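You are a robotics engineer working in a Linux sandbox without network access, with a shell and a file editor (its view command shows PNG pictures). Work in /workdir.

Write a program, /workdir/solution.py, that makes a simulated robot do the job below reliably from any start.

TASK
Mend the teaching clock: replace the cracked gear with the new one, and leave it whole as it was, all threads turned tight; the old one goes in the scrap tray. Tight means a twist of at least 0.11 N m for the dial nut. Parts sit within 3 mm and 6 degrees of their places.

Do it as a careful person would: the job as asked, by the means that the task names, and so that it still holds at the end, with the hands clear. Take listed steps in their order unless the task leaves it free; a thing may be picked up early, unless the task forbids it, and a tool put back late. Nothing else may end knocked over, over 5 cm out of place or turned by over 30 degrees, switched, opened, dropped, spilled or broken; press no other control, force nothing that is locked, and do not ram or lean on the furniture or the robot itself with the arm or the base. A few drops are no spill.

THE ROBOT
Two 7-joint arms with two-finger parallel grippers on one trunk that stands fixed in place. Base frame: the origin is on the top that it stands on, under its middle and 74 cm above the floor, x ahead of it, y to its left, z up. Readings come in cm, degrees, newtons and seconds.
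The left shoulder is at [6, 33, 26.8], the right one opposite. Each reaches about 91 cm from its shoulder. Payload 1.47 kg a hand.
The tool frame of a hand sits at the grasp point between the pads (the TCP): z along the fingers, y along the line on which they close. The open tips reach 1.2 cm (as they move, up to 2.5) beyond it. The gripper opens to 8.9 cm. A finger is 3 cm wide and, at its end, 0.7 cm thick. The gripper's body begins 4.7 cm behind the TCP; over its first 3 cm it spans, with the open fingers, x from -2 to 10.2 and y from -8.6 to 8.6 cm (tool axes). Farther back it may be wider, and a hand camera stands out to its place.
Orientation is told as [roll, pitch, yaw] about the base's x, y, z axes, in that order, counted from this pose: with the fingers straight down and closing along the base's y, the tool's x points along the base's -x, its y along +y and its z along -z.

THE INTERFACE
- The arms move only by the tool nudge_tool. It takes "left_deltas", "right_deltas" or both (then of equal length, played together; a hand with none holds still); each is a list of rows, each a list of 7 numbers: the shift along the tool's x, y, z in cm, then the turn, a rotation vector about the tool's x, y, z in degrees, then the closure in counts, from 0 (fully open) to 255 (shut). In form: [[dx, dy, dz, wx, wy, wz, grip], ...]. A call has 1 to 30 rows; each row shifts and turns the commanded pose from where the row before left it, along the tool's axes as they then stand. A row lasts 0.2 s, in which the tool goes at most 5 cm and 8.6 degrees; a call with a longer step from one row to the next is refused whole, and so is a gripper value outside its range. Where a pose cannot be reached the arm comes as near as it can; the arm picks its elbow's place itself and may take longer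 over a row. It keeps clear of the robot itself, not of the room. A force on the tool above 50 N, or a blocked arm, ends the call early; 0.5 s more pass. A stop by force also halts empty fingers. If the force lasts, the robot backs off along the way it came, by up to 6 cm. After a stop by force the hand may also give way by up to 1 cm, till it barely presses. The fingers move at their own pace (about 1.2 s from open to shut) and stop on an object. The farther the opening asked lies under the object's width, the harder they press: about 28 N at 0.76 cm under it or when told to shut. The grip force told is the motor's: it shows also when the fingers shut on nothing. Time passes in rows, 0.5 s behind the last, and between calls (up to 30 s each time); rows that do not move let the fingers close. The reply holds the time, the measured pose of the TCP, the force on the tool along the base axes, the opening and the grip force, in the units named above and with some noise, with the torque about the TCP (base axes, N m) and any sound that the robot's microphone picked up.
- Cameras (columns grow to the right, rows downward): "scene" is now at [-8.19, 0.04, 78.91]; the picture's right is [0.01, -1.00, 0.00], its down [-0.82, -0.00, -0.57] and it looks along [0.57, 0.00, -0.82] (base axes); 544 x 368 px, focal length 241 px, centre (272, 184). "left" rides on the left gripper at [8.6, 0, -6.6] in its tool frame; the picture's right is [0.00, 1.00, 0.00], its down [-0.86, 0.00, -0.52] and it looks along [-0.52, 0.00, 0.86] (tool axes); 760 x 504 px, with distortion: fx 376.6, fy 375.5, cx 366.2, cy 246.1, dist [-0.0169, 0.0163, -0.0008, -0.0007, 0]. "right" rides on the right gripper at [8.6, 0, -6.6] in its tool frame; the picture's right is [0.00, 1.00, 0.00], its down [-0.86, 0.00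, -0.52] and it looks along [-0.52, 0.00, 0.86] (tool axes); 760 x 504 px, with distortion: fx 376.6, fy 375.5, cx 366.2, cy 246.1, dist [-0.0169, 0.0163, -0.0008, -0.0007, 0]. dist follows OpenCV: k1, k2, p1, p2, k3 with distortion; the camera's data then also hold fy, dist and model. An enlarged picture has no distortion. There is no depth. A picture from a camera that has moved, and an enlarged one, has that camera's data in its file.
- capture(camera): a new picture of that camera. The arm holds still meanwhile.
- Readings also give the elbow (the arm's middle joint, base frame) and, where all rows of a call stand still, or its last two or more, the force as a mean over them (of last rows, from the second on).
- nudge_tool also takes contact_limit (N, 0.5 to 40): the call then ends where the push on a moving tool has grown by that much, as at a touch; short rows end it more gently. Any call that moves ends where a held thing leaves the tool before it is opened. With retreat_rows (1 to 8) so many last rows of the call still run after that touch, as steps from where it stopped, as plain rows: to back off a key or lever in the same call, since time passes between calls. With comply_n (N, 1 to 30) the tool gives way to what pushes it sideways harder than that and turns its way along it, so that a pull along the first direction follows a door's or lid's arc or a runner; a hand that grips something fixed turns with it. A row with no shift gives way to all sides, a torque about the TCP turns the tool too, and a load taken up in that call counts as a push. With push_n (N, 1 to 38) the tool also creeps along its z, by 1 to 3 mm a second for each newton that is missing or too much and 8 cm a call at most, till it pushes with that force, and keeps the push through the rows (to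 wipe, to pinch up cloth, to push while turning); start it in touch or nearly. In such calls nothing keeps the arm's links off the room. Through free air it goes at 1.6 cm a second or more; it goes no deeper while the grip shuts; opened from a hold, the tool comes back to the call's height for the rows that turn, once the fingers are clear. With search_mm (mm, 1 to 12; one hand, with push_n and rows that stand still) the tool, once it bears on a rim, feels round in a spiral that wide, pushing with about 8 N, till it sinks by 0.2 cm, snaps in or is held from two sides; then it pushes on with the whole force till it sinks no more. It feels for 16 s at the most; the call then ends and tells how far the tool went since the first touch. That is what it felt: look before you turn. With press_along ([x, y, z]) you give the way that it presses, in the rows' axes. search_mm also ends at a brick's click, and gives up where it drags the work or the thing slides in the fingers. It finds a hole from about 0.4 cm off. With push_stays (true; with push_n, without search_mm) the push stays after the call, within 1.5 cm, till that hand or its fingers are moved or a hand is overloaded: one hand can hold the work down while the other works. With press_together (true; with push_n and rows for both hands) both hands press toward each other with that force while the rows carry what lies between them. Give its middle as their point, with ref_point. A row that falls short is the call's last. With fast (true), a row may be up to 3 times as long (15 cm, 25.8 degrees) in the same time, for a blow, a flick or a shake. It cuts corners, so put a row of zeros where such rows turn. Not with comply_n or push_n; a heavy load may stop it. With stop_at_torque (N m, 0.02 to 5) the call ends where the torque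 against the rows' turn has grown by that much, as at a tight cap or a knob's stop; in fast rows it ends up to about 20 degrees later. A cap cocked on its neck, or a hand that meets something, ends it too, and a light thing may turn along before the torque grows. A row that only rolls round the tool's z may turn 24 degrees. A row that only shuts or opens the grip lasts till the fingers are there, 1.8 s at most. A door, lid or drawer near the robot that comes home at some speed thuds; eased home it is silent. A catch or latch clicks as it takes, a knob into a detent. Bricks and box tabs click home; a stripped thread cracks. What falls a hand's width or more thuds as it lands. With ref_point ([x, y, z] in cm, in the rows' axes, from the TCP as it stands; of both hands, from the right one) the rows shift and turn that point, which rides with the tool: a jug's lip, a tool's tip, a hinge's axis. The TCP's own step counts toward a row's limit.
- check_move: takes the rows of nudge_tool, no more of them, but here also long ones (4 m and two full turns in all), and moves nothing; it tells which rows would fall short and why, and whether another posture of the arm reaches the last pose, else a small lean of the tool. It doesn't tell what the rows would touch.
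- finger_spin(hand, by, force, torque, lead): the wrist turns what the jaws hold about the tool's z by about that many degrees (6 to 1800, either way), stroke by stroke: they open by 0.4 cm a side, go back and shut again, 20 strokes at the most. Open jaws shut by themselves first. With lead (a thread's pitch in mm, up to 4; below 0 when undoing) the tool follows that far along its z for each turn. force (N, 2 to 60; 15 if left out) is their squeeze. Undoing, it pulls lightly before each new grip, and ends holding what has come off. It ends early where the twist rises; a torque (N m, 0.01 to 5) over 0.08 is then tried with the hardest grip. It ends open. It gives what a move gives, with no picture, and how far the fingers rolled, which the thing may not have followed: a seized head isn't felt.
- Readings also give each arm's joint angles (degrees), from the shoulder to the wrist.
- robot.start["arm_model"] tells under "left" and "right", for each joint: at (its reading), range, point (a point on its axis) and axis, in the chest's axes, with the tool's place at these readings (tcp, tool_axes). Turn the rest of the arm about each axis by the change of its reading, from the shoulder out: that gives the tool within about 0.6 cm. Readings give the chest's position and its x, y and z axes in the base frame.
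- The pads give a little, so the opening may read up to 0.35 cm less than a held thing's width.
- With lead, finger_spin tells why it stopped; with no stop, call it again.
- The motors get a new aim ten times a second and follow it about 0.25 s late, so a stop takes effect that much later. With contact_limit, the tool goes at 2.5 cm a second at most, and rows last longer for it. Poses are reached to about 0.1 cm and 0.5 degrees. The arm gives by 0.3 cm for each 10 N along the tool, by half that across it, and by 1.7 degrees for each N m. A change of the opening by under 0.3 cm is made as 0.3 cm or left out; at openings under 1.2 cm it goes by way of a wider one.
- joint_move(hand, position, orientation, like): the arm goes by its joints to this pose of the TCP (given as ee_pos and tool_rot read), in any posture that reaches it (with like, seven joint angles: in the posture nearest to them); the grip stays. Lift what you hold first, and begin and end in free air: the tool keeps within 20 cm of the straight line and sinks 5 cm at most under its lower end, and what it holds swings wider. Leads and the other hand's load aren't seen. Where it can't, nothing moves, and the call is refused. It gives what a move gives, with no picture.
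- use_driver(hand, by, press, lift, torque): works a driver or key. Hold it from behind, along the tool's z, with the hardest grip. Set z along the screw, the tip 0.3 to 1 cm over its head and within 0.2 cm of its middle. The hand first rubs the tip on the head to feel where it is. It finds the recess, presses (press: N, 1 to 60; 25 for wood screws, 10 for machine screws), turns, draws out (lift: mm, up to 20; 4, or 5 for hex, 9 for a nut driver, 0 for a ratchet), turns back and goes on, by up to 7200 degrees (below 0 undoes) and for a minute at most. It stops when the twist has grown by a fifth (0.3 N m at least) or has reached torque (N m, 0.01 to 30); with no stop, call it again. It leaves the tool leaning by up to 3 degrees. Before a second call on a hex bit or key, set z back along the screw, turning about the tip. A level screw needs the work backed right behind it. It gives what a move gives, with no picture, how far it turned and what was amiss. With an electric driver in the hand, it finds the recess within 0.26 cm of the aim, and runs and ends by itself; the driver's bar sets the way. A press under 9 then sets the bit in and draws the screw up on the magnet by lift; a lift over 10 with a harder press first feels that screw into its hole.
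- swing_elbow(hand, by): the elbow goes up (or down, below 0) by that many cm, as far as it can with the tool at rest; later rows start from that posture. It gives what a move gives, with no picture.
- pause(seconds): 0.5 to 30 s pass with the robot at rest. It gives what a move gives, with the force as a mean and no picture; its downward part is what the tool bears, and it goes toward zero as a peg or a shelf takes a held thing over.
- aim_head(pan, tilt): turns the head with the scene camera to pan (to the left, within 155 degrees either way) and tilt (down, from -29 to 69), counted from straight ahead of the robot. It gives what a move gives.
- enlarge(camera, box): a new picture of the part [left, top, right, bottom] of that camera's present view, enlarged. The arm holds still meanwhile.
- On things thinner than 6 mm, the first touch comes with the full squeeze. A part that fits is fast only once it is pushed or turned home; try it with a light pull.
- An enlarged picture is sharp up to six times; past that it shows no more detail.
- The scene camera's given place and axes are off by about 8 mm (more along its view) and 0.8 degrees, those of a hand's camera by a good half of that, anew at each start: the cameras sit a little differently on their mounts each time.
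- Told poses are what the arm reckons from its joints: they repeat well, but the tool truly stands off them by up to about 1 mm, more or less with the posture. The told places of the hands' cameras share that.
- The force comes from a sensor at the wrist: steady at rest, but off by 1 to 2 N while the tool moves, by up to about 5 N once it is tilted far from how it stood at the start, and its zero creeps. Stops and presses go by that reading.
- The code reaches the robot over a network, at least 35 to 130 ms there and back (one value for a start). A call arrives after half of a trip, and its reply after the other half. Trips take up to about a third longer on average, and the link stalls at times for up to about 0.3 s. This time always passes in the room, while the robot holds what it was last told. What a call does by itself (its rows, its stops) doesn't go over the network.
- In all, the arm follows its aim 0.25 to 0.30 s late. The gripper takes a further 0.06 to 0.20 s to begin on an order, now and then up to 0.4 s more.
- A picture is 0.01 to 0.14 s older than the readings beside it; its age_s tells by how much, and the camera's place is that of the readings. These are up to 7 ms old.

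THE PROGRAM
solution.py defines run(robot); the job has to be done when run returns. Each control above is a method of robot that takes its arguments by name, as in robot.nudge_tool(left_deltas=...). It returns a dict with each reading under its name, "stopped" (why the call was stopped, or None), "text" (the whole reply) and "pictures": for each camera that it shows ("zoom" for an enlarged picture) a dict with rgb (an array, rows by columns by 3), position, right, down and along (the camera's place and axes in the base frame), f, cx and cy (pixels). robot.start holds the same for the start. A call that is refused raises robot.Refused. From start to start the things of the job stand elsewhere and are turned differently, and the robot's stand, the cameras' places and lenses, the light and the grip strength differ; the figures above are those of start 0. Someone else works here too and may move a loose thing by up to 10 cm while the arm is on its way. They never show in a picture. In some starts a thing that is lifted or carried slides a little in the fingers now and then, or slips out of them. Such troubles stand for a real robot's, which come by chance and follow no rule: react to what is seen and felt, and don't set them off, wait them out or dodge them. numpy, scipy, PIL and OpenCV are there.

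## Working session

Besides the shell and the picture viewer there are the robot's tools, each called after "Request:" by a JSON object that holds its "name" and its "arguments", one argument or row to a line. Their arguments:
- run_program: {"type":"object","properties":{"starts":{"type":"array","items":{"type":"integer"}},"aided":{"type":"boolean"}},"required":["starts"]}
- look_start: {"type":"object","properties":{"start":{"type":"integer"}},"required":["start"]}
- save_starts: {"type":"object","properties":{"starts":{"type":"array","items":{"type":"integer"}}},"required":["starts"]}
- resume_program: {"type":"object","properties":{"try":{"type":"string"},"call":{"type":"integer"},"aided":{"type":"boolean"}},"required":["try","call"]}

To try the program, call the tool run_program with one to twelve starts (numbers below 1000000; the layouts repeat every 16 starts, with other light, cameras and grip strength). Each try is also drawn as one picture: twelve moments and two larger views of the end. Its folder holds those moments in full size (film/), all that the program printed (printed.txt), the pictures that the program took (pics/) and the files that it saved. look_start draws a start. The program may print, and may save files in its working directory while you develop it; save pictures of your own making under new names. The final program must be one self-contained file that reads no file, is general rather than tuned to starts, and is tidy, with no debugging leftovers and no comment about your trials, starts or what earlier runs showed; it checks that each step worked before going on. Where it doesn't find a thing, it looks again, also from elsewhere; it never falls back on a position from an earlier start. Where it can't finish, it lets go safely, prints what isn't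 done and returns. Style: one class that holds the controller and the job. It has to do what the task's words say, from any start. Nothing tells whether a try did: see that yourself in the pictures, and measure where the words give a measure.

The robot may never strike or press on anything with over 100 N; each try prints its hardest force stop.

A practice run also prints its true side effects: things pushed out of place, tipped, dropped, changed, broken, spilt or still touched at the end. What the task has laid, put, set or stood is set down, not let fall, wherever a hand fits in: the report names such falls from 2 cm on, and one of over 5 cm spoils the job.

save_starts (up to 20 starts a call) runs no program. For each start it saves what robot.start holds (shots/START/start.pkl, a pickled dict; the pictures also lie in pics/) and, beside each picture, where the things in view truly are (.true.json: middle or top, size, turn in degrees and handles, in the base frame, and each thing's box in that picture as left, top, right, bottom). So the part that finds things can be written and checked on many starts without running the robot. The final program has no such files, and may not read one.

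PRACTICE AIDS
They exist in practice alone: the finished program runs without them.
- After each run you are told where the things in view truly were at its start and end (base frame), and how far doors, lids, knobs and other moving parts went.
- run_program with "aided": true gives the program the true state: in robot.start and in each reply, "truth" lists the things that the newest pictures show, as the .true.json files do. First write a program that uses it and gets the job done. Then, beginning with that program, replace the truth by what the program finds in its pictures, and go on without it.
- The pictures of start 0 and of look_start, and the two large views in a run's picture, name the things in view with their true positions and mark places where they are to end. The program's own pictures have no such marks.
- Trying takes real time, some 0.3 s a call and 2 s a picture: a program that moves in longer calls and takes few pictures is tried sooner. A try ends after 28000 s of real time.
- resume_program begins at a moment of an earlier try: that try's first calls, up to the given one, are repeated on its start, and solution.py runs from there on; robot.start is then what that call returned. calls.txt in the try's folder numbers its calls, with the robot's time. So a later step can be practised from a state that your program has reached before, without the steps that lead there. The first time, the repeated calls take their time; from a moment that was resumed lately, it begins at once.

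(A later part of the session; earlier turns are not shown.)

```bash
cd /workdir; cat src/f_job.py src/e_leaflet.py src/z_dev.py
```

```text
    # ------------------------------------------------------------------ the job

    def get_ready(self):
        """Finds the clock, frees it if it is covered, and chooses the arm that works on it."""
        if not self.see_dial(self.state["pictures"]["scene"]):
            for self.hand in ("left", "right"):
                self.stand_aside(33)
            self.find_clock()
        if self.dial is not None:
            self.choose_arm()
        self.clear_leaflet()
        if self.dial is None:
            raise Trouble("the clock's dial is nowhere to be seen")
        self.survey()

    def put_away(self, name):
        """Takes a part off the clock, or from wherever it lies, and lays it aside."""
        if name == NUT and name in self.stack:
            self.unscrew()
        else:
            self.take(name, (self.tray, self.seat(name)[1]) if name == OLD_GEAR else self.free_place(name))
        if name == OLD_GEAR:
            self.scrap()
        else:
            self.park()

    def put_on(self, name):
        """Takes a part and mounts it; a part that will not go on as it is held is laid down again."""
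        self.take(name, self.seat(name))
        if not (self.screw_on() if name == NUT else self.slide_on(name)):
            self.shift(UP * max(TRAVEL_Z - self.tool()[0][2], 0.1), 0.4, contact_limit=10)
            return self.park()
        if name not in self.stack:
            self.stack.append(name)
        self.poses[name] = self.seat(name)
        self.let_go()
        self.check_clock()
        self.true_up(name)
        if name == NUT and self.twist < TIGHT + 0.02:
            self.misfits.add(NUT)

    def next_step(self):
        """Does what the clock needs next; tells whether there was anything to do."""
        sound = self.stack == MENDED[:len(self.stack)] and not self.misfits
        wanted = MENDED[len(self.stack)] if sound and self.stack != MENDED else None
        on_dial = {name for name, pose in self.poses.items() if np.hypot(*self.in_clock(pose[0])[:2]) < DIAL_RADIUS}
        in_the_way = sorted((self.strays | on_dial) - {wanted} - set(self.stack))
        if self.held:
            self.park()
        elif in_the_way:
            self.put_away(in_the_way[0])
        elif not sound:
            self.put_away(self.stack[-1])
        elif not self.scrapped:
            self.put_away(OLD_GEAR)
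        elif wanted:
            self.put_on(wanted)
        else:
            return False
        return True

    def note_loss(self):
        """Opens the empty fingers and marks the part that got away."""
        name, self.held = self.held, None
        if name:
            self.poses[name] = self.tool()[0], self.poses[name][1]
            self.strays.add(name)
            self.misfits.discard(name)
            self.stack = [other for other in self.stack if other != name]
        self.jaws(max(4.0, self.reading("opening") + 1.3))

    def note_block(self):
        """Backs out; after a block at a far reach the wrist keeps closer to the shoulder."""
        if self.stretch(self.tool()) > 58:
            self.span = min(self.span, self.stretch(self.tool()) - 4)
        self.retreat(TRAVEL_Z)

    def withdraw(self):
        """Lays down whatever is still held and takes the hand clear."""
        for step in (lambda: self.held and self.park(), lambda: self.let_go(4.5), lambda: self.retreat(28),
                     self.return_leaflet):
            try:
                step()
            except (Trouble, self.robot.Refused) as trouble:
                print(f"While clearing up: {trouble}.")
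                self.held = None
        if self.leaflet_way:
            print("The leaflet is not back in its place.")

    def mend(self):
        try:
            self.get_ready()
            for _ in range(30):
                try:
                    if not self.next_step():
                        print(f"The clock is mended; the nut took {self.twist:.2f} N m.")
                        break
                except Slipped:
                    self.note_loss()
                except Blocked:
                    self.note_block()
            else:
                raise Trouble("too many steps went wrong")
        except (Trouble, self.robot.Refused) as trouble:
            missing = [name for name in MENDED if name not in self.stack or name in self.misfits]
            print(f"Not finished: {trouble}. Not mounted rightly: {', '.join(missing) or 'nothing'}. "
                  f"The cracked gear is {'' if self.scrapped else 'not '}in the tray.")
        self.withdraw()


def run(robot):
    ClockMender(robot).mend()
    # ------------------------------------------------------------------ a leaflet that has fallen over the clock

    def overlook(self, spot):
        """Three views of a spot from high up, side by side."""
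        out = (spot - self.shoulder()) * [1, 1, 0]
        lean = np.clip(np.linalg.norm(out) - 23, 0, 50)
        axes = self.facing(self.bearing(out)) @ self.turn([0, lean, 0])
        position = (self.shoulder() + self.unit(out) * 30 + 26 * axes[:, 2]) * [1, 1, 0] + UP * 42
        self.rise(36)
        self.swing_to((position - 9 * axes[:, 1], axes))
        self.aim_jaws(8.8)
        views = []
        for side in (-9, 0, 9):
            self.move((position + side * axes[:, 1], axes))
            views.append(self.look())
        return views

    def shared_points(self, views):
        """Where the features lie that two of the views have in common."""
        sift, points = cv2.SIFT_create(contrastThreshold=0.015), []
        features = [sift.detectAndCompute(view.rgb.astype(np.uint8), (~view.hidden).astype(np.uint8)) for view in views]
        for a, b in combinations([i for i, (keys, _) in enumerate(features) if len(keys) > 1], 2):
            for best, second in cv2.BFMatcher().knnMatch(features[a][1], features[b][1], 2):
                if best.distance < 0.75 * second.distance:
                    pixels = np.array([features[a][0][best.queryIdx].pt, features[b][0][best.trainIdx].pt])
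                    point = self.crossing((views[a], views[b]), pixels)
                    if np.linalg.norm(self.project(views[a], point) - pixels[0]) < 1.5:
                        points.append(point)
        return np.reshape(points, (-1, 3))

    def main_plane(self, points):
        """The points that lie in the best filled plane, and its upward normal."""
        a, b, c = points[np.random.default_rng(0).integers(len(points), size=(3, 300))]
        normals = self.unit(np.cross(b - a, c - a))
        near = (abs(points @ normals.T - (a * normals).sum(1)) < 0.4) & (np.linalg.norm(normals, axis=1) > 0.5)
        points = points[near[:, near.sum(0).argmax()]]
        normal = np.linalg.eigh(np.cov(points.T))[1][:, 0] if len(points) > 3 else UP
        return points, normal * np.sign(normal[2])

    def fallen_leaflet(self, views):
        """Pose of a leaflet that lies with its fold on top, or None."""
        points = self.shared_points(views)
        points = points[(points[:, 2] > 7) & (points[:, 2] < 27)]
        if len(points) < 40:
            return None
        points, normal = self.main_plane(points)
        if len(points) < 40 or not 15 < self.tilt(normal) < 50:
            return None
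        across, down = self.board_grid(0.25, (45, 40))
        level, half, best = self.unit(np.cross(UP, normal)), np.array([LEAF_LENGTH, PANEL]) / 2, (0, None, None)
        margin = (abs(np.stack(self.board_grid(0.25, half + 1), -1)) - half).max(-1)
        inside, outside = abs(margin + 0.4) < 0.3, abs(margin - 0.4) < 0.3
        for skew in range(-16, 17):
            along = self.turn(normal * skew) @ level
            slope = np.cross(along, normal)
            grid = points.mean(0) + across[..., None] * along + down[..., None] * slope
            colours, shown = map(np.array, zip(*[self.sample(view, grid) for view in views]))
            light = np.where(shown, colours.min(-1), np.inf).min(0)
            paper = np.percentile(light[np.isfinite(light) & (np.hypot(across, down) < 9)], 80)
            light = np.where(np.isfinite(light), np.clip(light / paper, 0.4, 0.9), 0.65).astype(np.float32)
            score = cv2.filter2D(light, -1, inside / inside.sum() - outside / outside.sum())
            score[np.hypot(across, down) > 16] = 0
            if score.max() > best[0]:
                best = score.max(), grid.reshape(-1, 3)[score.argmax()], np.c_[along, slope, -normal]
        score, middle, axes = best
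        return (middle, axes) if score > 0.1 else None

    def panel_points(self, leaflet):
        along, down = np.meshgrid(np.linspace(-0.5, 0.5, 13) * LEAF_LENGTH, np.linspace(-0.5, 0.5, 9) * PANEL)
        return leaflet[0] + np.c_[along.ravel(), down.ravel()] @ leaflet[1][:, :2].T

    def off_board(self, points):
        """How far the points keep from the board."""
        return (abs(self.in_clock(points)[:, :2]) - BOARD_HALF).max(1).min()

    def leaflet_grips(self, leaflet):
        """Tool poses within reach with the fingers around a short edge of the panel, the handiest first."""
        middle, (along, slope, under) = leaflet[0], leaflet[1].T
        grips = []
        for inward, (angle, camera, depth) in product((along, -along), ((5, -1, 2.2), (40, 1, 1.5))):
            sine, cosine = np.sin(np.radians(angle)), np.cos(np.radians(angle))
            x, z = camera * (slope * cosine - inward * sine), inward * cosine + slope * sine
            position = middle - inward * (LEAF_LENGTH / 2 - depth) - slope * 5.5 + under * 0.2
            grips.append((position, np.c_[x, np.cross(z, x), z]))
        within_reach = [grip for grip in grips if 25 < self.stretch(grip) < 66]
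        return sorted(within_reach, key=lambda grip: abs(self.stretch(grip) - 45))

    def grip_leaflet(self, leaflet):
        """Takes the leaflet by a short edge; tells whether the hand has it."""
        for position, axes in self.leaflet_grips(leaflet):
            before = position - axes[:, 2] * 7
            try:
                self.swing_to((before + UP * 16, axes))
            except self.robot.Refused:
                continue
            if axes[:, 2] @ self.unit(position - self.shoulder()) > 0.4:
                self.bend_back()
            self.jaws(4)
            if not self.move((before, axes), 1, contact_limit=6):
                self.settle((before, axes), 0.3)
                self.move((position, axes), 0.4, contact_limit=5)
                if np.linalg.norm(self.tool()[0] - position) < 1 and 0.12 < self.jaws(0) < 0.9:
                    self.leaflet_way = [(self.tool(), self.reading("joint angles"))]
                    return True
                self.let_go(4, back=7)
            self.stand_aside(40)
        return False

    def carry_leaflet(self, pose):
        """Takes the leaflet to a pose in short stages, noting each for the way back."""
        position, axes = self.tool()
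        turn = Rotation.from_matrix(pose[1] @ axes.T).as_rotvec(degrees=True)
        stages = int(np.linalg.norm(pose[0] - position) / 14) + 1
        for share in np.arange(1, stages + 1) / stages:
            stage = position + share * (pose[0] - position), self.turn(share * turn) @ axes
            met = self.move(stage, 1, contact_limit=10)
            self.leaflet_way.append((self.tool(), self.reading("joint angles")))
            if met or np.linalg.norm(self.tool()[0] - stage[0]) > 3:
                raise Trouble("the fallen leaflet could not be carried aside")

    def holding_place(self, leaflet):
        """A tool pose that keeps the leaflet off the board and the arms, and not far out toward the walls."""
        (position, axes), shoulder = self.leaflet_way[0][0], self.shoulder()
        panel, wrist = self.panel_points(leaflet) - position, position - 26 * axes[:, 2]
        other_arm = np.linspace(self.shoulder(self.other_hand()), self.on_clock(0, 0, 0), 6)
        choices = []
        for swing, radius, twist in product(range(-120, 121, 10), range(38, 60, 4), range(-90, 91, 10)):
            turn = self.turn(UP * (swing + twist))
            place = shoulder + radius * self.turn(UP * (self.bearing(wrist - shoulder) + swing))[:, 0]
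            place = np.r_[(place + turn @ (position - wrist))[:2], position[2] + 13]
            points = np.r_[place + panel @ turn.T, [place + turn @ (wrist - position)]]
            gaps = np.linalg.norm(points[:, None, :2] - np.r_[[shoulder, (0, 0, 0)], other_arm][:, :2], axis=2).min(0)
            beyond = (abs(self.in_clock(points)[:, :2]) - ELBOW_ROOM).max()
            lack = max(11 - self.off_board(points), 18 - gaps[:2].min(), 28 - gaps[2:].min(), beyond, 0)
            far = np.linalg.norm(points[:, :2] - self.dial[:2], axis=1).max()
            choices.append((10 * lack + far + 0.15 * abs(twist) + 0.1 * abs(swing), lack, (place, turn @ axes)))
        _, lack, pose = min(choices, key=lambda choice: choice[0])
        if lack > 3:
            raise Trouble("there is no room to hold the fallen leaflet")
        return pose

    def lift_leaflet(self, leaflet):
        """Lifts the gripped leaflet off the board and holds it aside; the hand backs off if it slips."""
        position, axes = self.tool()
        try:
            self.carry_leaflet((position + UP * 13, axes))
            if self.dial is None:
                self.carry_leaflet((position + UP * 30, axes))
                if not self.find_clock():
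                    raise Trouble("the clock's dial is not under the leaflet")
            self.carry_leaflet(self.holding_place(leaflet))
        except Slipped:
            self.leaflet_way = []
            self.let_go(4, back=7)
            self.stand_aside(40)

    def clear_leaflet(self):
        """If the leaflet lies over the board, one hand lifts it off and holds it aside while the other works."""
        for _ in range(3):
            views = self.overlook(AHEAD if self.dial is None else self.on_clock(0, 0, 0))
            leaflet = self.fallen_leaflet(views)
            if leaflet is None or self.dial is not None and self.off_board(self.panel_points(leaflet)) > 0:
                return
            self.stand_aside(40)
            for self.hand in (self.hand, self.other_hand()):
                with self.helper():
                    if self.grip_leaflet(leaflet):
                        self.lift_leaflet(leaflet)
                        break
            if self.leaflet_way:
                return self.choose_arm()
        raise Trouble("the leaflet lies over the clock and cannot be lifted off")

    def return_leaflet(self):
        """Lays a leaflet that is held aside back as it lay."""
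        if not self.leaflet_way:
            return
        self.stand_aside(40)
        with self.helper():
            (position, axes), _ = self.leaflet_way[0]
            for pose, posture in self.leaflet_way[-2:0:-1]:
                try:
                    self.swing_to(pose, posture)
                except self.robot.Refused:
                    self.move(pose, 1, contact_limit=10)
            self.move((position + UP * 2, axes), 0.5, contact_limit=6)
            self.move((position, axes), 0.15, contact_limit=6)
            self.let_go(4, back=7)
            self.leaflet_way = []
            self.rise(32)



# ---- development tracing (not part of the final program)
import pickle as _pickle, time as _time, traceback as _tb, functools as _ft
_LOG = open("log.txt", "w"); _STATES = {}; _VIEWS = []; _DEPTH = [0]; _N = [0]
def _fmt(m, x):
    if isinstance(x, tuple) and len(x) == 2 and isinstance(x[1], np.ndarray) and x[1].shape == (3, 3) and np.linalg.norm(x[0]) < 6: return "hold" + str(np.round(x[0], 2)) + str(np.round(Rotation.from_matrix(x[1]).as_euler("xyz", degrees=True)))
    if isinstance(x, tuple) and len(x) == 2 and isinstance(x[1], np.ndarray) and x[1].shape == (3, 3):
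        if m.dial is None: return str(np.round(x[0], 2))
        e = Rotation.from_matrix(m.turn(-UP * m.dial[2]) @ x[1]).as_euler("xyz", degrees=True)
        return "<%.2f %.2f %.2f|%.1f %.1f %.1f>" % (*m.in_clock(x[0]), *e)
    if isinstance(x, (tuple, list)): return "(" + ",".join(_fmt(m, y) for y in x[:4]) + ")"
    if isinstance(x, np.ndarray): return str(np.round(x, 2)) if x.size < 7 else "arr"
    if isinstance(x, (float, np.floating)): return "%.2f" % x
    if isinstance(x, SimpleNamespace) and hasattr(x, "grip"): return "grasp(r%d w%.1f %s c%.0f o%.1f %s)" % (x.grip.roll, x.grip.width, x.grip.spot, x.cost, x.opening, _fmt(m, x.hold))
    if isinstance(x, SimpleNamespace): return "v%s" % getattr(x, "n", "")
    return str(x)
def _say(*a): print(" " * _DEPTH[0], *a, sep="", file=_LOG, flush=True)
def _trace(name, big):
    f = getattr(ClockMender, name)
    @_ft.wraps(f)
    def g(m, *a, **k):
        head = "%s(%s)" % (name, ",".join(_fmt(m, x) for x in a))
        if name in ("put_away", "put_on", "note_loss"): _STATES[_N[0]] = _pickle.dumps({a: b for a, b in m.__dict__.items() if a not in ("robot", "state", "taken") and not callable(b)})
        if big: _say("> t=%.0f #%d " % (m.state["t"], _N[0]), head); _DEPTH[0] += 1
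        try: r = f(m, *a, **k)
        except Exception as e:
            if big: _DEPTH[0] -= 1
            _say("! ", name, " ", repr(e)); raise
        if big: _DEPTH[0] -= 1
        extra = ""
        if name == "check_hold": extra = " hold %s %s at %s" % (np.round(m.hold[0], 2), np.round(Rotation.from_matrix(m.hold[1] @ np.diag([1., -1, -1])).as_rotvec(degrees=True), 1), _fmt(m, m.held_pose()))
        if name in ("follow_dial", "calibrate"): extra = " dial %s" % np.round(m.dial, 2) + (" mount %s" % np.round(m.mount, 2) if name == "calibrate" else "")
        if name == "tighten": extra = " twist %.3f" % m.twist
        if name == "check_clock": extra = " misfits %s" % m.misfits
        if r is not None or extra: _say("= ", name if big else head, " ", _fmt(m, r), extra)
        return r
    setattr(ClockMender, name, g)
for _n in "clear_leaflet grip_leaflet carry_leaflet return_leaflet find_clock choose_arm survey search locate approach close_on lift lower park scrap check_clock line_up slide_on unscrew screw_on tighten put_away put_on note_loss note_block withdraw turn_over tip_over push_clear true_up offer pinch take_back".split():
    if hasattr(ClockMender, _n): _trace(_n, True)
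for _n in "fallen_leaflet holding_place calibrate find_tray follow_dial look_for any_pose check_hold free_place nut_is_free".split(): _trace(_n, False)
_call = ClockMender.call
def _traced_call(m, control, **k):
    _N[0] += 1
    r = _call(m, control, **k); h = m.hand
    if control not in ("capture", "enlarge", "check_move"):
        rows = k.get(h + "_deltas", []); opts = {a: b for a, b in k.items() if "deltas" not in a and a not in ("position", "orientation", "like", "hand")}
        snd = r["text"].split("sound")[-1][:60].replace("\n", " ") if "sound" in r["text"] else ""
        _say(". #%d t=%.1f n%d %s %s roll %.0f F%s Mz %.2f op %.2f q%s %s %s" % (_N[0], r["t"], len(rows), "".join("%s=%s" % (a[:4], b) for a, b in opts.items()), _fmt(m, m.tool()), m.roll_of(m.tool()),
             m.reading("wrist_force"), m.reading("moment")[2], m.reading("opening"), h[0] + ",".join("%.0f" % q for q in m.reading("joint angles")), ("STOP " + r["stopped"].split("): ")[-1][:38]) if r["stopped"] else "", snd))
    return r
ClockMender.call = _traced_call
_view_of = ClockMender.view_of
def _traced_view(m, picture, on_hand):
    v = _view_of(m, picture, on_hand); v.n = len(_VIEWS)
    _VIEWS.append(dict(picture=picture, on_hand=on_hand, tool=v.tool, opening=v.opening, dial=m.dial, mount=m.mount, white=m.white, held=m.held, hold=m.hold, truth=m.state.get("truth"), call=_N[0], hand=m.hand))
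    return v
ClockMender.view_of = _traced_view
def run(robot):
    t0 = _time.time()
    try: (globals().get("dev_main") or (lambda r: ClockMender(r).mend()))(robot)
    except Exception: _say(_tb.format_exc()); print(_tb.format_exc()[-600:])
    _say("wall %.0f" % (_time.time() - t0)); _pickle.dump(_VIEWS, open("log.pkl", "wb")); _pickle.dump(_STATES, open("states.pkl", "wb"))
```

```bash
cd /workdir; cat src/b_vision.py
```

```text
    # ------------------------------------------------------------------ geometry

    @staticmethod
    def turn(vector):
        return Rotation.from_rotvec(vector, degrees=True).as_matrix()

    @staticmethod
    def wrap(angle):
        return (angle + 180) % 360 - 180

    @staticmethod
    def bearing(vector):
        return np.degrees(np.arctan2(vector[1], vector[0]))

    @staticmethod
    def tilt(axis):
        return np.degrees(np.arccos(np.clip(axis[2], -1, 1)))

    @staticmethod
    def unit(vector):
        return vector / (np.linalg.norm(vector, axis=-1, keepdims=True) + 1e-9)

    def on_clock(self, x, y, z):
        """Points given in the clock's frame, in the base frame."""
        points = np.stack(np.broadcast_arrays(x, y, z), -1).astype(float)
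        return points @ self.turn(UP * self.dial[2]).T + [*self.dial[:2], 0]

    def in_clock(self, point):
        return (point - [*self.dial[:2], 0]) @ self.turn(UP * self.dial[2])

    def seat(self, name):
        part = PARTS[name]
        return self.on_clock(*part.seat), self.turn(UP * (self.dial[2] + part.turn))

    # ------------------------------------------------------------------ cameras

    def view_of(self, picture, on_hand):
        axes = Rotation.from_matrix(np.array([picture[k] for k in ("right", "down", "along")]).T).as_matrix()
        view = SimpleNamespace(
            rgb=picture["rgb"].astype(np.float32), origin=np.array(picture["position"]), axes=axes,
            focal=np.array([picture["f"], picture.get("fy", picture["f"])]),
            centre=np.array([picture["cx"], picture["cy"]]), dist=picture.get("dist"), on_hand=on_hand,
            tool=self.tool(), opening=self.reading("opening"))
        view.hidden = self.finger_mask(view) if on_hand else np.zeros(view.rgb.shape[:2], bool)
        return view

    def camera(self, view, mount=None):
        """Place and axes of the camera, with the error of its mount taken out."""
        if not view.on_hand:
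            return view.origin, view.axes
        mount = self.mount if mount is None else mount
        return view.origin + view.axes @ mount[:3], view.axes @ self.turn(mount[3:])

    @staticmethod
    def distort(view, xy):
        if view.dist is None:
            return xy
        k1, k2, p1, p2, k3 = view.dist
        x, y = xy[..., 0], xy[..., 1]
        r2 = x * x + y * y
        gain = 1 + r2 * (k1 + r2 * (k2 + r2 * k3))
        return np.stack([x * gain + 2 * p1 * x * y + p2 * (r2 + 2 * x * x),
                         y * gain + p1 * (r2 + 2 * y * y) + 2 * p2 * x * y], -1)

    def project(self, view, points):
        origin, axes = self.camera(view)
        local = (points - origin) @ axes
        xy = np.clip(local[..., :2] / np.maximum(local[..., 2:], 1e-3), -2, 2)
        return self.distort(view, xy) * view.focal + view.centre

    def rays(self, view, pixels, mount=None):
        origin, axes = self.camera(view, mount)
        xy = (pixels - view.centre) / view.focal
        xy = 2 * xy - self.distort(view, xy)
        return origin, np.concatenate([xy, np.ones_like(xy[..., :1])], -1) @ axes.T

    def on_plane(self, view, pixels, z, mount=None):
        origin, rays = self.rays(view, pixels, mount)
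        return origin + rays * (z - origin[2]) / np.minimum(rays[..., 2:], -1e-3)

    def sample(self, view, points):
        """Colours at a grid of points, and which of the points the view shows."""
        pixels = self.project(view, points).astype(np.float32)
        shown = cv2.remap((~view.hidden).astype(np.uint8), pixels, None, cv2.INTER_NEAREST)
        return cv2.remap(view.rgb, pixels, None, cv2.INTER_LINEAR), shown > 0

    def paint(self, mask, view, corners):
        """Marks the pixels that a convex body covers."""
        return cv2.fillConvexPoly(mask, cv2.convexHull(self.project(view, corners).round().astype(np.int32)), 1)

    @staticmethod
    def finger_tip(opening):
        return np.interp(opening, [3.3, 5.4, 8.9], [TIP, 2.28, 1.28])

    def finger_mask(self, view):
        position, axes = view.tool
        inner = view.opening / 2 - 0.05
        tip = self.finger_tip(view.opening)
        # Pad, its carrier and the linkage, each as cross sections (half width in x, y from, y to, z).
        pieces = [[(1.5, inner, inner + 0.85, tip), (1.55, inner, inner + 1.1, tip - 4.2)],
                  [(1.0, inner + 0.5, inner + 1.45, tip - 1.75), (1.3, inner + 0.5, inner + 1.9, tip - 4.2)],
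                  [(1.4, inner + 0.3, inner + 2.3, tip - 4.1), (2.0, inner * 0.4, 6.5, -4.7)]]
        mask = np.zeros(view.rgb.shape[:2], np.uint8)
        for side in (-1, 1):
            for piece in pieces:
                corners = np.array([(x, side * y, z) for half, *ys, z in piece for x in (-half, half) for y in ys])
                self.paint(mask, view, position + corners @ axes.T)
        return mask > 0

    def hsv(self, view):
        if not hasattr(view, "hsv"):
            gain = (self.white.mean() / self.white).astype(np.float32)
            smooth = cv2.GaussianBlur(view.rgb, (0, 0), 0.7) * gain + 4
            view.hsv = cv2.cvtColor(smooth / 255, cv2.COLOR_RGB2HSV)
        return view.hsv

    # ------------------------------------------------------------------ seeing the dial

    @staticmethod
    def ring(dial, radius, angle, z):
        angle = np.radians(angle + dial[2])
        return np.stack(np.broadcast_arrays(dial[0] + radius * np.cos(angle), dial[1] + radius * np.sin(angle), z), -1)

    @staticmethod
    def greenness(colours):
        return (colours[..., 1] - colours[..., 0]) / (colours.sum(-1) + 30)

    def spot_dial(self, view):
        """Rough middle of the green ring, or None."""
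        x, y = np.meshgrid(np.arange(0, 110, 0.4), np.arange(-80, 80, 0.4))
        colours, shown = self.sample(view, np.stack([x, y, np.full_like(x, FACE_Z)], -1))
        green = np.clip(self.greenness(colours), -0.05, 0.12) * shown
        radius = np.hypot(*np.mgrid[-30:31, -30:31]) * 0.4
        rim, face = abs(radius - 11.3) < 0.5, abs(radius - 9.8) < 0.5
        score = cv2.filter2D(green, -1, rim / rim.sum() - face / face.sum(), borderType=cv2.BORDER_CONSTANT)
        best = np.unravel_index(score.argmax(), score.shape)
        return np.array([x[best], y[best], 0.0]) if score[best] > 0.025 else None

    def rim_pixels(self, view, dial, z, span):
        """Pixels at which the white face meets the green ring."""
        radii, angles = np.linspace(-span, span, 41) + FACE_RADIUS, np.arange(3, 360, 6.0)
        colours, shown = self.sample(view, self.ring(dial, radii, angles[:, None], z))
        points = []
        for angle, red, green, seen in zip(angles, colours[..., 0], self.greenness(colours), shown):
            drop = np.where(green[6:] - green[:-6] > 0.03, red[:-6] - red[6:], 0)
            first = max(drop.argmax() - 3, 0)
            edge = red[first:first + 13]
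            if drop.max() > 15 and edge[0] > 1.6 * edge[-1] and seen[first:first + 13].all():
                half = (edge[0] + edge[-1]) / 2
                i = np.argmax(edge < half)
                at = first + i - (half - edge[i]) / (edge[i - 1] - edge[i])
                points.append(self.ring(dial, radii[0] + at * span / 20, angle, z))
        return self.project(view, np.reshape(points, (-1, 3)))

    def tick_pixels(self, view, dial, z):
        """Pixels of the minute marks that are in plain sight, and their angles on the dial."""
        angles, across = np.arange(0, 360, 6.0), np.linspace(-2.4, 2.4, 33)
        strips = [self.sample(view, self.ring(dial, r, angles[:, None] + across, z)) for r in (10.0, 10.1, 10.2)]
        colours = np.mean([strip[0] for strip in strips], 0)
        light = colours.mean(-1)
        paper = np.linspace(light[:, :4].mean(1), light[:, -4:].mean(1), len(across)).T + 1
        ink = 1 - light / paper
        weight = np.clip(ink - 0.4 * ink.max(1, keepdims=True), 0, None)
        offset = weight @ across / (weight.sum(1) + 1e-9)
        plain = (strips[1][1].all(1) & (ink.max(1) > 0.08) & (ink.min(1) > -0.15) & (paper.min(1) > 50)
                 & (abs(paper[:, 0] / paper[:, -1] - 1) < 0.1)
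                 & ((np.ptp(colours, axis=-1) / (colours.max(-1) + 1)).max(1) < 0.35))
        return self.project(view, self.ring(dial, 10.1, angles + offset, z)[plain]), angles[plain]

    def numerals_turn(self, view, dial, z):
        """By how much the red numerals stand turned against the given dial."""
        drawing = np.zeros((600, 600), np.float32)
        for hour in range(1, 13):
            (width, height), _ = cv2.getTextSize(str(hour), cv2.FONT_HERSHEY_SIMPLEX, 1.4, 4)
            x, y = 300 + 212 * np.sin(hour * np.pi / 6), 300 - 212 * np.cos(hour * np.pi / 6)
            cv2.putText(drawing, str(hour), (int(x - width / 2) + 2, int(y + height / 2) - 1),
                        cv2.FONT_HERSHEY_SIMPLEX, 1.4, 1.0, 4)
        radii, angles = np.linspace(7.3, 9.6, 20)[:, None], np.arange(0, 360, 0.5)
        spots = (300 + self.ring((0, 0, 0), radii, angles, 0)[..., :2] * [25, -25]).astype(np.float32)
        wanted = cv2.remap(cv2.GaussianBlur(drawing, (0, 0), 2.5), spots, None, cv2.INTER_LINEAR)
        colours, shown = self.sample(view, self.ring(dial, radii, angles, z))
        red = -self.greenness(colours)
        red = np.clip(red - np.median(red[shown]), 0, 0.15) * shown
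        wanted -= cv2.blur(wanted, (15, 9))
        match = np.fft.irfft(np.fft.rfft(red) * np.fft.rfft(wanted).conj()).sum(0)
        return angles[match.argmax()]

    def dial_errors(self, view, marks, dial, z, mount=None):
        rim, ticks, angles = marks
        radial = np.linalg.norm(self.on_plane(view, rim, z - 0.03, mount)[:, :2] - dial[:2], axis=1) - FACE_RADIUS
        spots, angles = self.on_plane(view, ticks, z, mount)[:, :2] - dial[:2], np.radians(angles + dial[2])
        return np.r_[radial, spots[:, 1] * np.cos(angles) - spots[:, 0] * np.sin(angles)]

    def measure_dial(self, view, dial, known_turn=True):
        """The dial's (x, y, turn) and height as this view shows them, and the marks used; or None."""
        state = np.r_[dial, FACE_Z]
        for span in (1.6, 0.7, 0.45):
            marks = self.rim_pixels(view, state, state[3], span), np.zeros((0, 2)), np.zeros(0)
            if len(marks[0]) < 15:
                return None
            if span < 0.5:
                if not known_turn:
                    state[2] = self.wrap(state[2] + self.numerals_turn(view, state, state[3]))
                marks = marks[0], *self.tick_pixels(view, state, state[3])
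            start = state
            result = least_squares(lambda s: np.r_[self.dial_errors(view, marks, s, s[3]), 0.01 * (s - start)],
                                   start, loss="soft_l1", f_scale=0.03)
            state = result.x
        return (state[:3], state[3], marks) if np.median(abs(result.fun)) < 0.1 else None

    def calibrate(self, views):
        """Fits the hand camera's mount and the dial's pose to views from several sides."""
        seen = []
        for view in views:
            rough = self.spot_dial(view)
            found = self.measure_dial(view, rough, known_turn=False) if rough is not None else None
            if found:
                seen.append((view, *found))
        agreeing = max(([other for other in seen if abs(self.wrap(other[1][2] - one[1][2])) < 4] for one in seen),
                       key=len, default=[])
        if len(agreeing) < 3:
            return False
        # Unknowns: the mount, the dial, and a small shift for each view, since the arm's readings are a little off.
        spread = np.r_[0.5, 0.5, 0.7, 0.5, 0.5, 0.5, 99, 99, 99, np.full(3 * len(agreeing), 0.04)]
        start = np.r_[np.zeros(6), agreeing[0][1], np.zeros(3 * len(agreeing))]

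        def errors(s):
            gaps = [self.dial_errors(view, marks, s[6:9] + [*shift[:2], 0], FACE_Z + shift[2], s[:6])
                    for (view, _, _, marks), shift in zip(agreeing, s[9:].reshape(-1, 3))]
            return np.r_[0.5 * np.arcsinh(np.concatenate(gaps) / 0.025), (s - start) / spread]

        result = least_squares(errors, start)
        if np.median(abs(result.fun)) > 0.6:
            return False
        self.mount, self.dial = result.x[:6], result.x[6:9]
        colours, shown = self.sample(agreeing[0][0], self.ring(self.dial, np.array([[9.6]]), np.arange(360), FACE_Z))
        self.white = np.median(colours[shown], 0)
        for view in views:
            view.hidden = self.finger_mask(view)
        return True

    # ------------------------------------------------------------------ seeing the parts

    def blind(self, view, name):
        """The pixels that tell nothing of a part: the fingers and, unless it is mounted, others of its colour."""
        mask = view.hidden.astype(np.uint8)
        if name in YELLOW and name not in self.stack:
            for other in (YELLOW & set(self.poses)) - self.strays - {name, self.held}:
                position, axes = self.poses[other]
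                for corners in self.solids(other):
                    self.paint(mask, view, position + 1.04 * corners @ axes.T)
        return mask

    def colour_mask(self, view, name):
        part, (hue, saturation, value) = PARTS[name], np.moveaxis(self.hsv(view), -1, 0)
        low, high = part.hue
        mask = ((hue - low) % 360 < high - low) & (saturation > part.saturation)
        if name == NUT and NUT not in (*self.stack, self.held):      # its wall mirrors the grey board or the white face
            rim = self.ring(self.dial, FACE_RADIUS, np.arange(0, 360, 15), FACE_Z)
            on_face = (abs(hue - 44) < 9) & (self.paint(np.zeros(mask.shape, np.uint8), view, rim) > 0)
            on_board = (abs(hue - 46) < 7) & (value < 0.5 * self.white.mean() / 255)
            mask |= (saturation > 0.27) & (on_face | on_board)
        return mask & (self.blind(view, name) == 0)

    @staticmethod
    @cache
    def solids(name):
        """The corners of the convex pieces that make up a part."""
        part, angles = PARTS[name], np.linspace(0, 2 * np.pi, 40, endpoint=False)
        prisms = [(1.002 * radius * np.c_[np.cos(angles), np.sin(angles)], *ends) for radius, *ends in part.discs]
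        if part.pointer:
            half, neck, barb, tip, *ends = part.pointer
            prisms.append(([(0, -half), (0, half), (neck + 0.5, -half), (neck + 0.5, half)], *ends))
            prisms.append(([(neck, -barb), (neck, barb), (tip, 0)], *ends))
        return [np.array([(x, y, z) for x, y in outline for z in ends]) for outline, *ends in prisms]

    def lowest(self, name, pose):
        return (pose[0] + np.concatenate(self.solids(name)) @ pose[1].T)[:, 2].min()

    def outline_gap(self, name, pose, origin, rays):
        """How far each ray passes outside the part (below zero: through it)."""
        ahead = self.unit(pose[0] - origin)
        right = self.unit(np.cross(ahead, np.eye(3)[abs(ahead).argmin()]))
        plane = np.c_[right, np.cross(ahead, right)]
        spots, gaps = rays @ plane / np.maximum(rays @ ahead, 1e-3)[:, None], []
        for corners in self.solids(name):
            corners = pose[0] + corners @ pose[1].T - origin
            depth = np.maximum(corners @ ahead, 1e-3)
            flat = corners @ plane / depth[:, None]
            hull = flat[cv2.convexHull(flat.astype(np.float32), returnPoints=False)[:, 0]]
            normals = self.unit((np.roll(hull, -1, 0) - hull)[:, ::-1] * [1e3, -1e3])
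            gaps.append((spots @ normals.T - (hull * normals).sum(1)).max(1) * depth.mean())
        return np.min(gaps, 0)

    @staticmethod
    def sharpen(view, mask, edge):
        """Moves edge pixels to where the colour is halfway between inside and outside."""
        soft = cv2.GaussianBlur(mask.astype(np.float32), (0, 0), 2)
        columns, rows = edge.astype(int).T
        normal = np.c_[cv2.Sobel(soft, -1, 1, 0)[rows, columns], cv2.Sobel(soft, -1, 0, 1)[rows, columns]]
        normal /= np.linalg.norm(normal, axis=1, keepdims=True) + 1e-9
        for _ in range(2):
            line = edge[:, None] + normal[:, None] * np.linspace(-2.5, 2.5, 11)[:, None]
            colours = cv2.remap(view.rgb, line.astype(np.float32), None, cv2.INTER_LINEAR,
                                borderMode=cv2.BORDER_REPLICATE)
            change = colours[:, -1] - colours[:, 0]
            share = np.einsum("nkc,nc->nk", colours - colours[:, :1], change) / ((change ** 2).sum(1)[:, None] + 1e-6)
            edge = edge + normal * 5.5 * (0.5 - np.clip(share, 0, 1).mean(1, keepdims=True))
        return edge

    def silhouette(self, view, name, position):
        """Rays along the edge of the part's colour, and a grid of rays with what they meet."""
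        radius = PARTS[name].discs[0][0]
        scale = view.focal[0] / np.linalg.norm(position - view.origin)
        mask = self.colour_mask(view, name).astype(np.uint8)
        if radius > 3:
            teeth = cv2.getStructuringElement(cv2.MORPH_ELLIPSE, (2 * int(np.ceil(0.3 * scale)) + 1,) * 2)
            mask = cv2.morphologyEx(mask, cv2.MORPH_CLOSE, teeth)
        margin = 2 * int(np.ceil(0.06 * scale)) + 3
        unsure = cv2.dilate(self.blind(view, name), np.ones((margin, margin))) > 0
        rows, columns = np.nonzero((mask[:, 1:] != mask[:, :-1]) & ~unsure[:, 1:])
        edge = np.c_[columns + 0.5, rows]
        rows, columns = np.nonzero((mask[1:] != mask[:-1]) & ~unsure[1:])
        edge = np.r_[edge, np.c_[columns, rows + 0.5]][:30000]
        if radius < 3 and len(edge):
            edge = self.sharpen(view, mask, edge)
        step = max(1, int(0.12 * scale))
        rows, columns = np.mgrid[:mask.shape[0]:step, :mask.shape[1]:step].reshape(2, -1)
        pixels = np.c_[columns, rows]
        near = np.linalg.norm(pixels - self.project(view, position), axis=1) < 14 * scale
        keep = near & ~unsure[rows, columns]
        hsv = self.hsv(view)[rows[keep], columns[keep]]
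        own = mask[rows[keep], columns[keep]] > 0
        origin, edge = self.rays(view, edge)
        return SimpleNamespace(origin=origin, edge=edge, grid=self.rays(view, pixels[keep])[1], own=own,
                               other=~own & (hsv[:, 1] > 0.4) & (hsv[:, 2] > 0.15), cell=(step / scale) ** 2)

    def fit(self, name, shapes, pose, spread, frame=np.eye(3), covered=False):
        """Lays the part's outline on its silhouettes; gives the pose and a match from 0 to 1.

        spread: how far the pose may be off (three shifts, three turns, along the axes of frame).
        covered: other parts may lie over it.
        """
        def posed(s):
            return pose[0] + frame @ s[:3], self.turn(frame @ s[3:]) @ pose[1]

        spread, state = np.array(spread, float), np.zeros(6)
        for band, soft in ((0.9, 0.25), (0.45, 0.08), (0.2, 0.03)):
            edges = []
            for shape in shapes:
                near = shape.edge[abs(self.outline_gap(name, posed(state), shape.origin, shape.edge)) < band]
                edges.append((shape.origin, near[::len(near) // 250 + 1]))
            count = sum(len(rays) for _, rays in edges)
            if count < 25:
                return pose, 0.0

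            def errors(s):
                at = posed(s * spread)
                gap = np.concatenate([self.outline_gap(name, at, *edge) for edge in edges]) / soft
                return np.r_[np.sign(gap) * np.sqrt(np.log1p(gap ** 2) * 60 * len(shapes) / count), s]

            state = least_squares(errors, state / spread, max_nfev=12, ftol=1e-3).x * spread
        both = either = area = 0
        for shape in shapes:
            gap = self.outline_gap(name, posed(state), shape.origin, shape.grid)
            inside = (gap < 0) & ~(shape.other & covered)
            both += (inside & shape.own).sum()
            either += (inside | shape.own & (gap < 0.5)).sum()
            area += inside.sum() * shape.cell / len(shapes)
        return posed(state), both / either if area > 0.6 * PARTS[name].discs[0][0] ** 2 else 0.0
```

```bash
cd /workdir; cat src/c_find.py; cat dev/sm.sh; cat dev/ed.py; cat dev/n56.py
```

```text
    def blobs(self, view, name):
        """Patches of the part's colour and size: the pixels of their thickest and their farthest point."""
        part, mask = PARTS[name], self.colour_mask(view, name).astype(np.uint8)
        mask = cv2.morphologyEx(mask, cv2.MORPH_OPEN, np.ones((3, 3)))
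        _, labels, stats, _ = cv2.connectedComponentsWithStats(mask)
        found = []
        for label in 1 + np.nonzero(stats[1:, cv2.CC_STAT_AREA] > 40)[0]:
            patch = (labels == label).astype(np.uint8)
            shade = np.median(self.hsv(view)[patch > 0, 1])
            outline = max(cv2.findContours(patch, cv2.RETR_EXTERNAL, cv2.CHAIN_APPROX_NONE)[0], key=len)
            depth = cv2.distanceTransform(cv2.fillPoly(patch, [outline], 1), cv2.DIST_L2, 5)
            middle = np.argwhere(depth > 0.92 * depth.max()).mean(0)[::-1]
            track = np.array([self.on_plane(view, middle, z) for z in np.arange(FACE_Z - 1, 9.5, 0.5)])
            from_arbor = np.linalg.norm(track[:, :2] - self.dial[:2], axis=1)
            spot = track[from_arbor.argmin() if from_arbor.min() < 2.5 else 0]
            size = depth.max() * np.linalg.norm(spot - view.origin) / view.focal[0] / part.discs[0][0]
            x, y, _ = self.in_clock(spot)
            if 0.4 < size < 1.7 and part.shade[0] < shade < part.shade[1] and abs(x) < 48 and -28 < y < 21:
                far = outline[np.linalg.norm(outline[:, 0] - middle, axis=1).argmax(), 0]
                found.append(SimpleNamespace(middle=middle, far=far.astype(float), track=track, spot=spot,
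                                             misfit=abs(np.log(size))))
        return sorted(found, key=lambda blob: blob.misfit)

    def pointed(self, name, view, pose):
        """The pose turned so that the pointer lies where the view shows it, if it does."""
        (position, axes), (_, neck, _, tip, _, top) = pose, PARTS[name].pointer
        radii, turns = np.linspace(0.7 * neck + 1, tip - 0.5, 12)[:, None], np.arange(-180, 180, 1.0)
        reach = self.ring((0, 0, 0), radii, turns + self.bearing(axes[:, 0]), 0)
        pixels = self.project(view, position + reach + UP * (axes[2, 2] * top + axes[2, 0] * radii[..., None]))
        mask = self.colour_mask(view, name).astype(np.float32)
        own = cv2.remap(mask, pixels.astype(np.float32), None, cv2.INTER_LINEAR)
        cover = gaussian_filter1d(own.mean(0), 2, mode="wrap")
        return (position, self.turn(UP * turns[cover.argmax()]) @ axes) if cover.max() > 0.65 else pose

    def look_for(self, name, view, pose, spread, covered=False):
        """Fits a part that ought to lie near the given pose."""
        shapes, best = [self.silhouette(view, name, pose[0])], (pose, 0.0)
        if PARTS[name].pointer and abs(pose[1][2, 0]) < 0.35:
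            pose = self.pointed(name, view, pose)
        for turn in (0, -7, 7, -16, 16) if PARTS[name].pointer else (0,):
            result = self.fit(name, shapes, (pose[0], self.turn(UP * turn) @ pose[1]), spread, covered=covered)
            best = max(best, result, key=lambda found: found[1])
            if best[1] > 0.87:
                break
        return best

    def crossing(self, views, pixels):
        """The point nearest to the rays through one pixel of each view."""
        left, right = np.zeros((3, 3)), np.zeros(3)
        for view, pixel in zip(views, pixels):
            origin, ray = self.rays(view, pixel)
            across = np.eye(3) - np.outer(ray, ray) / (ray @ ray)
            left, right = left + across, right + across @ origin
        return np.linalg.lstsq(left, right, rcond=None)[0]

    def any_pose(self, name, sightings):
        """Pose of a part that lies in whatever way, from (view, enlarged view, blob) seen from several sides."""
        part, (views, close_views, blobs) = PARTS[name], zip(*sightings)
        middle = self.crossing(views, [blob.middle for blob in blobs])
        shapes = [self.silhouette(view, name, middle) for view in close_views]
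        if part.pointer:
            tips = [self.crossing(views, [blob.far for blob in blobs])]
            tips += [self.on_plane(view, blob.far, middle[2]) for view, blob in zip(views, blobs)]
            lines = []
            for line in self.unit(tips - middle):
                if all(line @ other < 0.97 for other in lines):
                    lines.append(line)
        else:
            lines = [self.turn(UP * angle)[:, 0] for angle in (0, 60, 120)]
        results = []
        for number, line in enumerate(lines):
            level = self.turn(UP * self.bearing(line)) @ self.turn([0, -np.degrees(np.arcsin(line[2])), 0])
            for roll in (0, 180, 35, -35, 145, -145, 90, -90):
                if number == 0 or part.pointer or roll % 180:
                    axes = level @ self.turn([roll, 0, 0])
                    start = middle - axes[:, 2] * part.discs[0][2] / 2, axes
                    results.append(self.fit(name, shapes, start, [1, 1, 1, 25, 25, 25], covered=True))

        def merit(result):
            pose, match = result
            gaps = np.concatenate([self.outline_gap(name, pose, shape.origin, shape.edge) for shape in shapes])
            sunk = max(self.floor(pose[0]) - 0.2 - self.lowest(name, pose), 0)
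            return match + np.exp(-abs(gaps) / 0.06).mean() - 0.3 * sunk + 0.1 * (abs(pose[1][2, 2]) > 0.99)

        (position, axes), match = max(results, key=merit)
        if name == NUT and axes[2, 2] < 0:
            position, axes = position + axes[:, 2] * part.discs[0][2], axes @ self.turn([180, 0, 0])
        if not part.pointer:
            axes = axes @ self.turn(UP * (self.bearing(axes[2]) - 90))
        ground = min((0, BOARD_Z, TRAY_Z, FACE_Z), key=lambda height: abs(position[2] - 0.1 - height))
        if axes[2, 2] > 0.99 and abs(position[2] - 0.1 - ground) < 0.2:
            position, axes = np.r_[position[:2], ground], self.turn(UP * self.bearing(axes[:, 0]))
        return (position, axes), match

    def floor(self, point):
        """Height of the table, the board or the dial under a point."""
        local = abs(self.in_clock(point)[:2])
        return FACE_Z if np.hypot(*local) < DIAL_RADIUS - 3.5 else BOARD_Z * (local < BOARD_HALF - 3).all()

    @staticmethod
    def board_grid(step, half):
        return np.meshgrid(*[np.arange(-reach, reach + step / 2, step) for reach in half])

    def find_tray(self, views):
        """Middle of the black tray, or None."""
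        x, y = self.board_grid(0.25, BOARD_HALF + 12)
        points, votes, count = self.on_clock(x, y, 1.9), np.zeros(x.shape), np.zeros(x.shape)
        for view in views:
            colours, shown = self.sample(view, points)
            votes += np.where((colours / self.white).max(-1) < 0.33, 1, -1) * shown
            count += shown
        dark = votes / np.maximum(count, 1)
        size = abs(np.mgrid[-30:31, -30:31]).max(0) * 0.25
        inside, around = (size < TRAY_HALF) & (size > 3.3), size > TRAY_HALF + 0.3
        score = cv2.filter2D(dark, -1, inside / inside.sum() - around / around.sum(), borderType=cv2.BORDER_CONSTANT)
        score[(abs(x) > BOARD_HALF[0] + 6) | (abs(y) > BOARD_HALF[1] + 5)] = 0
        best = np.unravel_index(score.argmax(), score.shape)
        return self.on_clock(x[best], y[best], TRAY_Z) if score[best] > 0.7 else None

    def map_board(self, views):
        """Notes how much bare board there is around each of its points."""
        x, y = self.board_grid(0.2, BOARD_HALF)
        points, votes = self.on_clock(x, y, BOARD_Z), np.zeros(x.shape)
        for view in views:
            colours, shown = self.sample(view, points)
            colours = colours / self.white
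            tint = (colours[..., 0] - colours[..., 2]) / (colours.max(-1) + 0.02)
            bare = (tint > -0.35) & (tint < 0.06) & (colours.max(-1) > 0.3) & (colours.max(-1) < 0.8)
            votes += np.where(bare, 1, -0.9) * shown
        bare = np.pad((votes > 0) & (np.hypot(x, y) > DIAL_RADIUS), 1).astype(np.uint8)
        self.bare = points, 0.2 * cv2.distanceTransform(bare, cv2.DIST_L2, 5)[1:-1, 1:-1]

#!/bin/bash
# summary of a run's logs
for d in /workdir/runs/$1_start*; do f=$d/log.txt
echo "$(basename $d): $(grep -c '> .*search(' $f) search, $(grep -c '> .*turn_over' $f) flip, $(grep -c '> .*tip_over' $f) tip, $(grep -c 'sear=' $f) spiral, $(grep '^> ' $f | sed 's/.*#[0-9]* //; s/put_away/-/; s/put_on/+/; s/ hand//; s/dial //; s/ gear//; s/[()]//g' | tail -n +4 | tr '\n' ' ') $(grep -o 'twist .*' $f | tr '\n' ' ') $(grep wall $f)"
grep '^! \|Traceback' $f | cut -c1-150; done
def sub(f,a,b,end=None):
    f='/workdir/src/'+f; s=open(f).read(); assert s.count(a)==1,(f,a,s.count(a)); i=s.index(a)
    j=i+len(a) if end is None else s.index(end,i+1)
    open(f,'w').write(s[:i]+b+s[j:])
# benchmark of check_hold
from n0 import *
import sys,multiprocessing as mp
CEN={S.MINUTE:[4.05,0,.535],S.HOUR:[1.385,0,1.05],S.NEW_GEAR:[0,0,1.05],S.OLD_GEAR:[0,0,1.05],S.NUT:[0,0,.585]}
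C=pickle.load(open('/tmp/holds.pkl','rb'))
START=pickle.load(open('/workdir/shots/0/start.pkl','rb'))
if len(sys.argv)>2: exec(open(sys.argv[2]).read())
class W(V):
    def __init__(s,c):
        s.L=c['L']; S.ClockMender.__init__(s,types.SimpleNamespace(start=START))
    def look(s): return s.v(0)
    def look_closely(s,*a): return s.v(1)
def setup(c):
    m=W(c); l=c['L'][0]; m.held=l['held']; m.hold=l['hold']; m.dial=l['dial']; m.stack=[]
    g=c['others'].get(S.NEW_GEAR); o=c['others'].get(S.OLD_GEAR)
    for n,t in ((S.NEW_GEAR,g),(S.OLD_GEAR,o)):
        if t and n!=m.held and np.linalg.norm(np.array(t['centre'])[:2]-m.seat(n)[0][:2])<.5: m.poses[n]=m.seat(n); m.stack.append(n)
    return m
def one(k):
    c=C[k]; m=setup(c); l=c['L'][0]; n=m.held; p,R=l['tool']; t=c['t']
    _,ok=m.check_hold(); pose=m.held_pose()
    true=(np.array(t['centre'])-p)@R
    return dict(k=k,n=n,run=c['run'],i=c['i'],ok=ok,over=np.hypot(*m.in_clock(p)[:2])<7,fit=m.hold[0]+m.hold[1]@CEN[n]-true,nom=l['hold'][0]+l['hold'][1]@CEN[n]-true,
                tilt=m.tilt(pose[1][:,2]),ntilt=m.tilt((R@l['hold'][1])[:,2]),ttilt=t['tilt'],head=round(m.bearing(l['hold'][1][:,0])),hold=m.hold)
if __name__=='__main__':
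    sel=[k for k,c in enumerate(C) if c['L'][0]['held'][:3] in sys.argv[1].split(',')]
    with mp.Pool(2) as P: rows=P.map(one,sel,4)
    pickle.dump(rows,open('/tmp/holdrows.pkl','wb'))
    for n in CEN:
        r=[x for x in rows if x['n']==n]
        if not r: continue
        for tag,q in (('still',[x for x in r if np.linalg.norm(x['nom'])<.3]),('moved',[x for x in r if np.linalg.norm(x['nom'])>=.3])):
            if not q: continue
            f=np.array([x['fit'] for x in q]); o=np.array([x['nom'] for x in q])
            print('%-12s %s n%d ok%d fit mean %s sd %s | nom mean %s sd %s | tilt err %.1f'%(n,tag,len(q),sum(x['ok'] for x in q),f.mean(0).round(2),f.std(0).round(2),o.mean(0).round(2),o.std(0).round(2),np.mean([abs(x['tilt']-x['ttilt']) for x in q])))
        for x in r:
            if np.linalg.norm(x['fit'])>.27 or np.linalg.norm(x['nom'])>=.3 or abs(x['tilt']-x['ttilt'])>4.5 or not x['ok']:
                print('    ',x['k'],x['run'],x['i'],'over' if x['over'] else 'away','' if x['ok'] else 'UNSEEN','fit',x['fit'].round(2),'nom',x['nom'].round(2),'tilt %.0f nom %.0f true %d'%(x['tilt'],x['ntilt'],x['ttilt']),x['head'])
```

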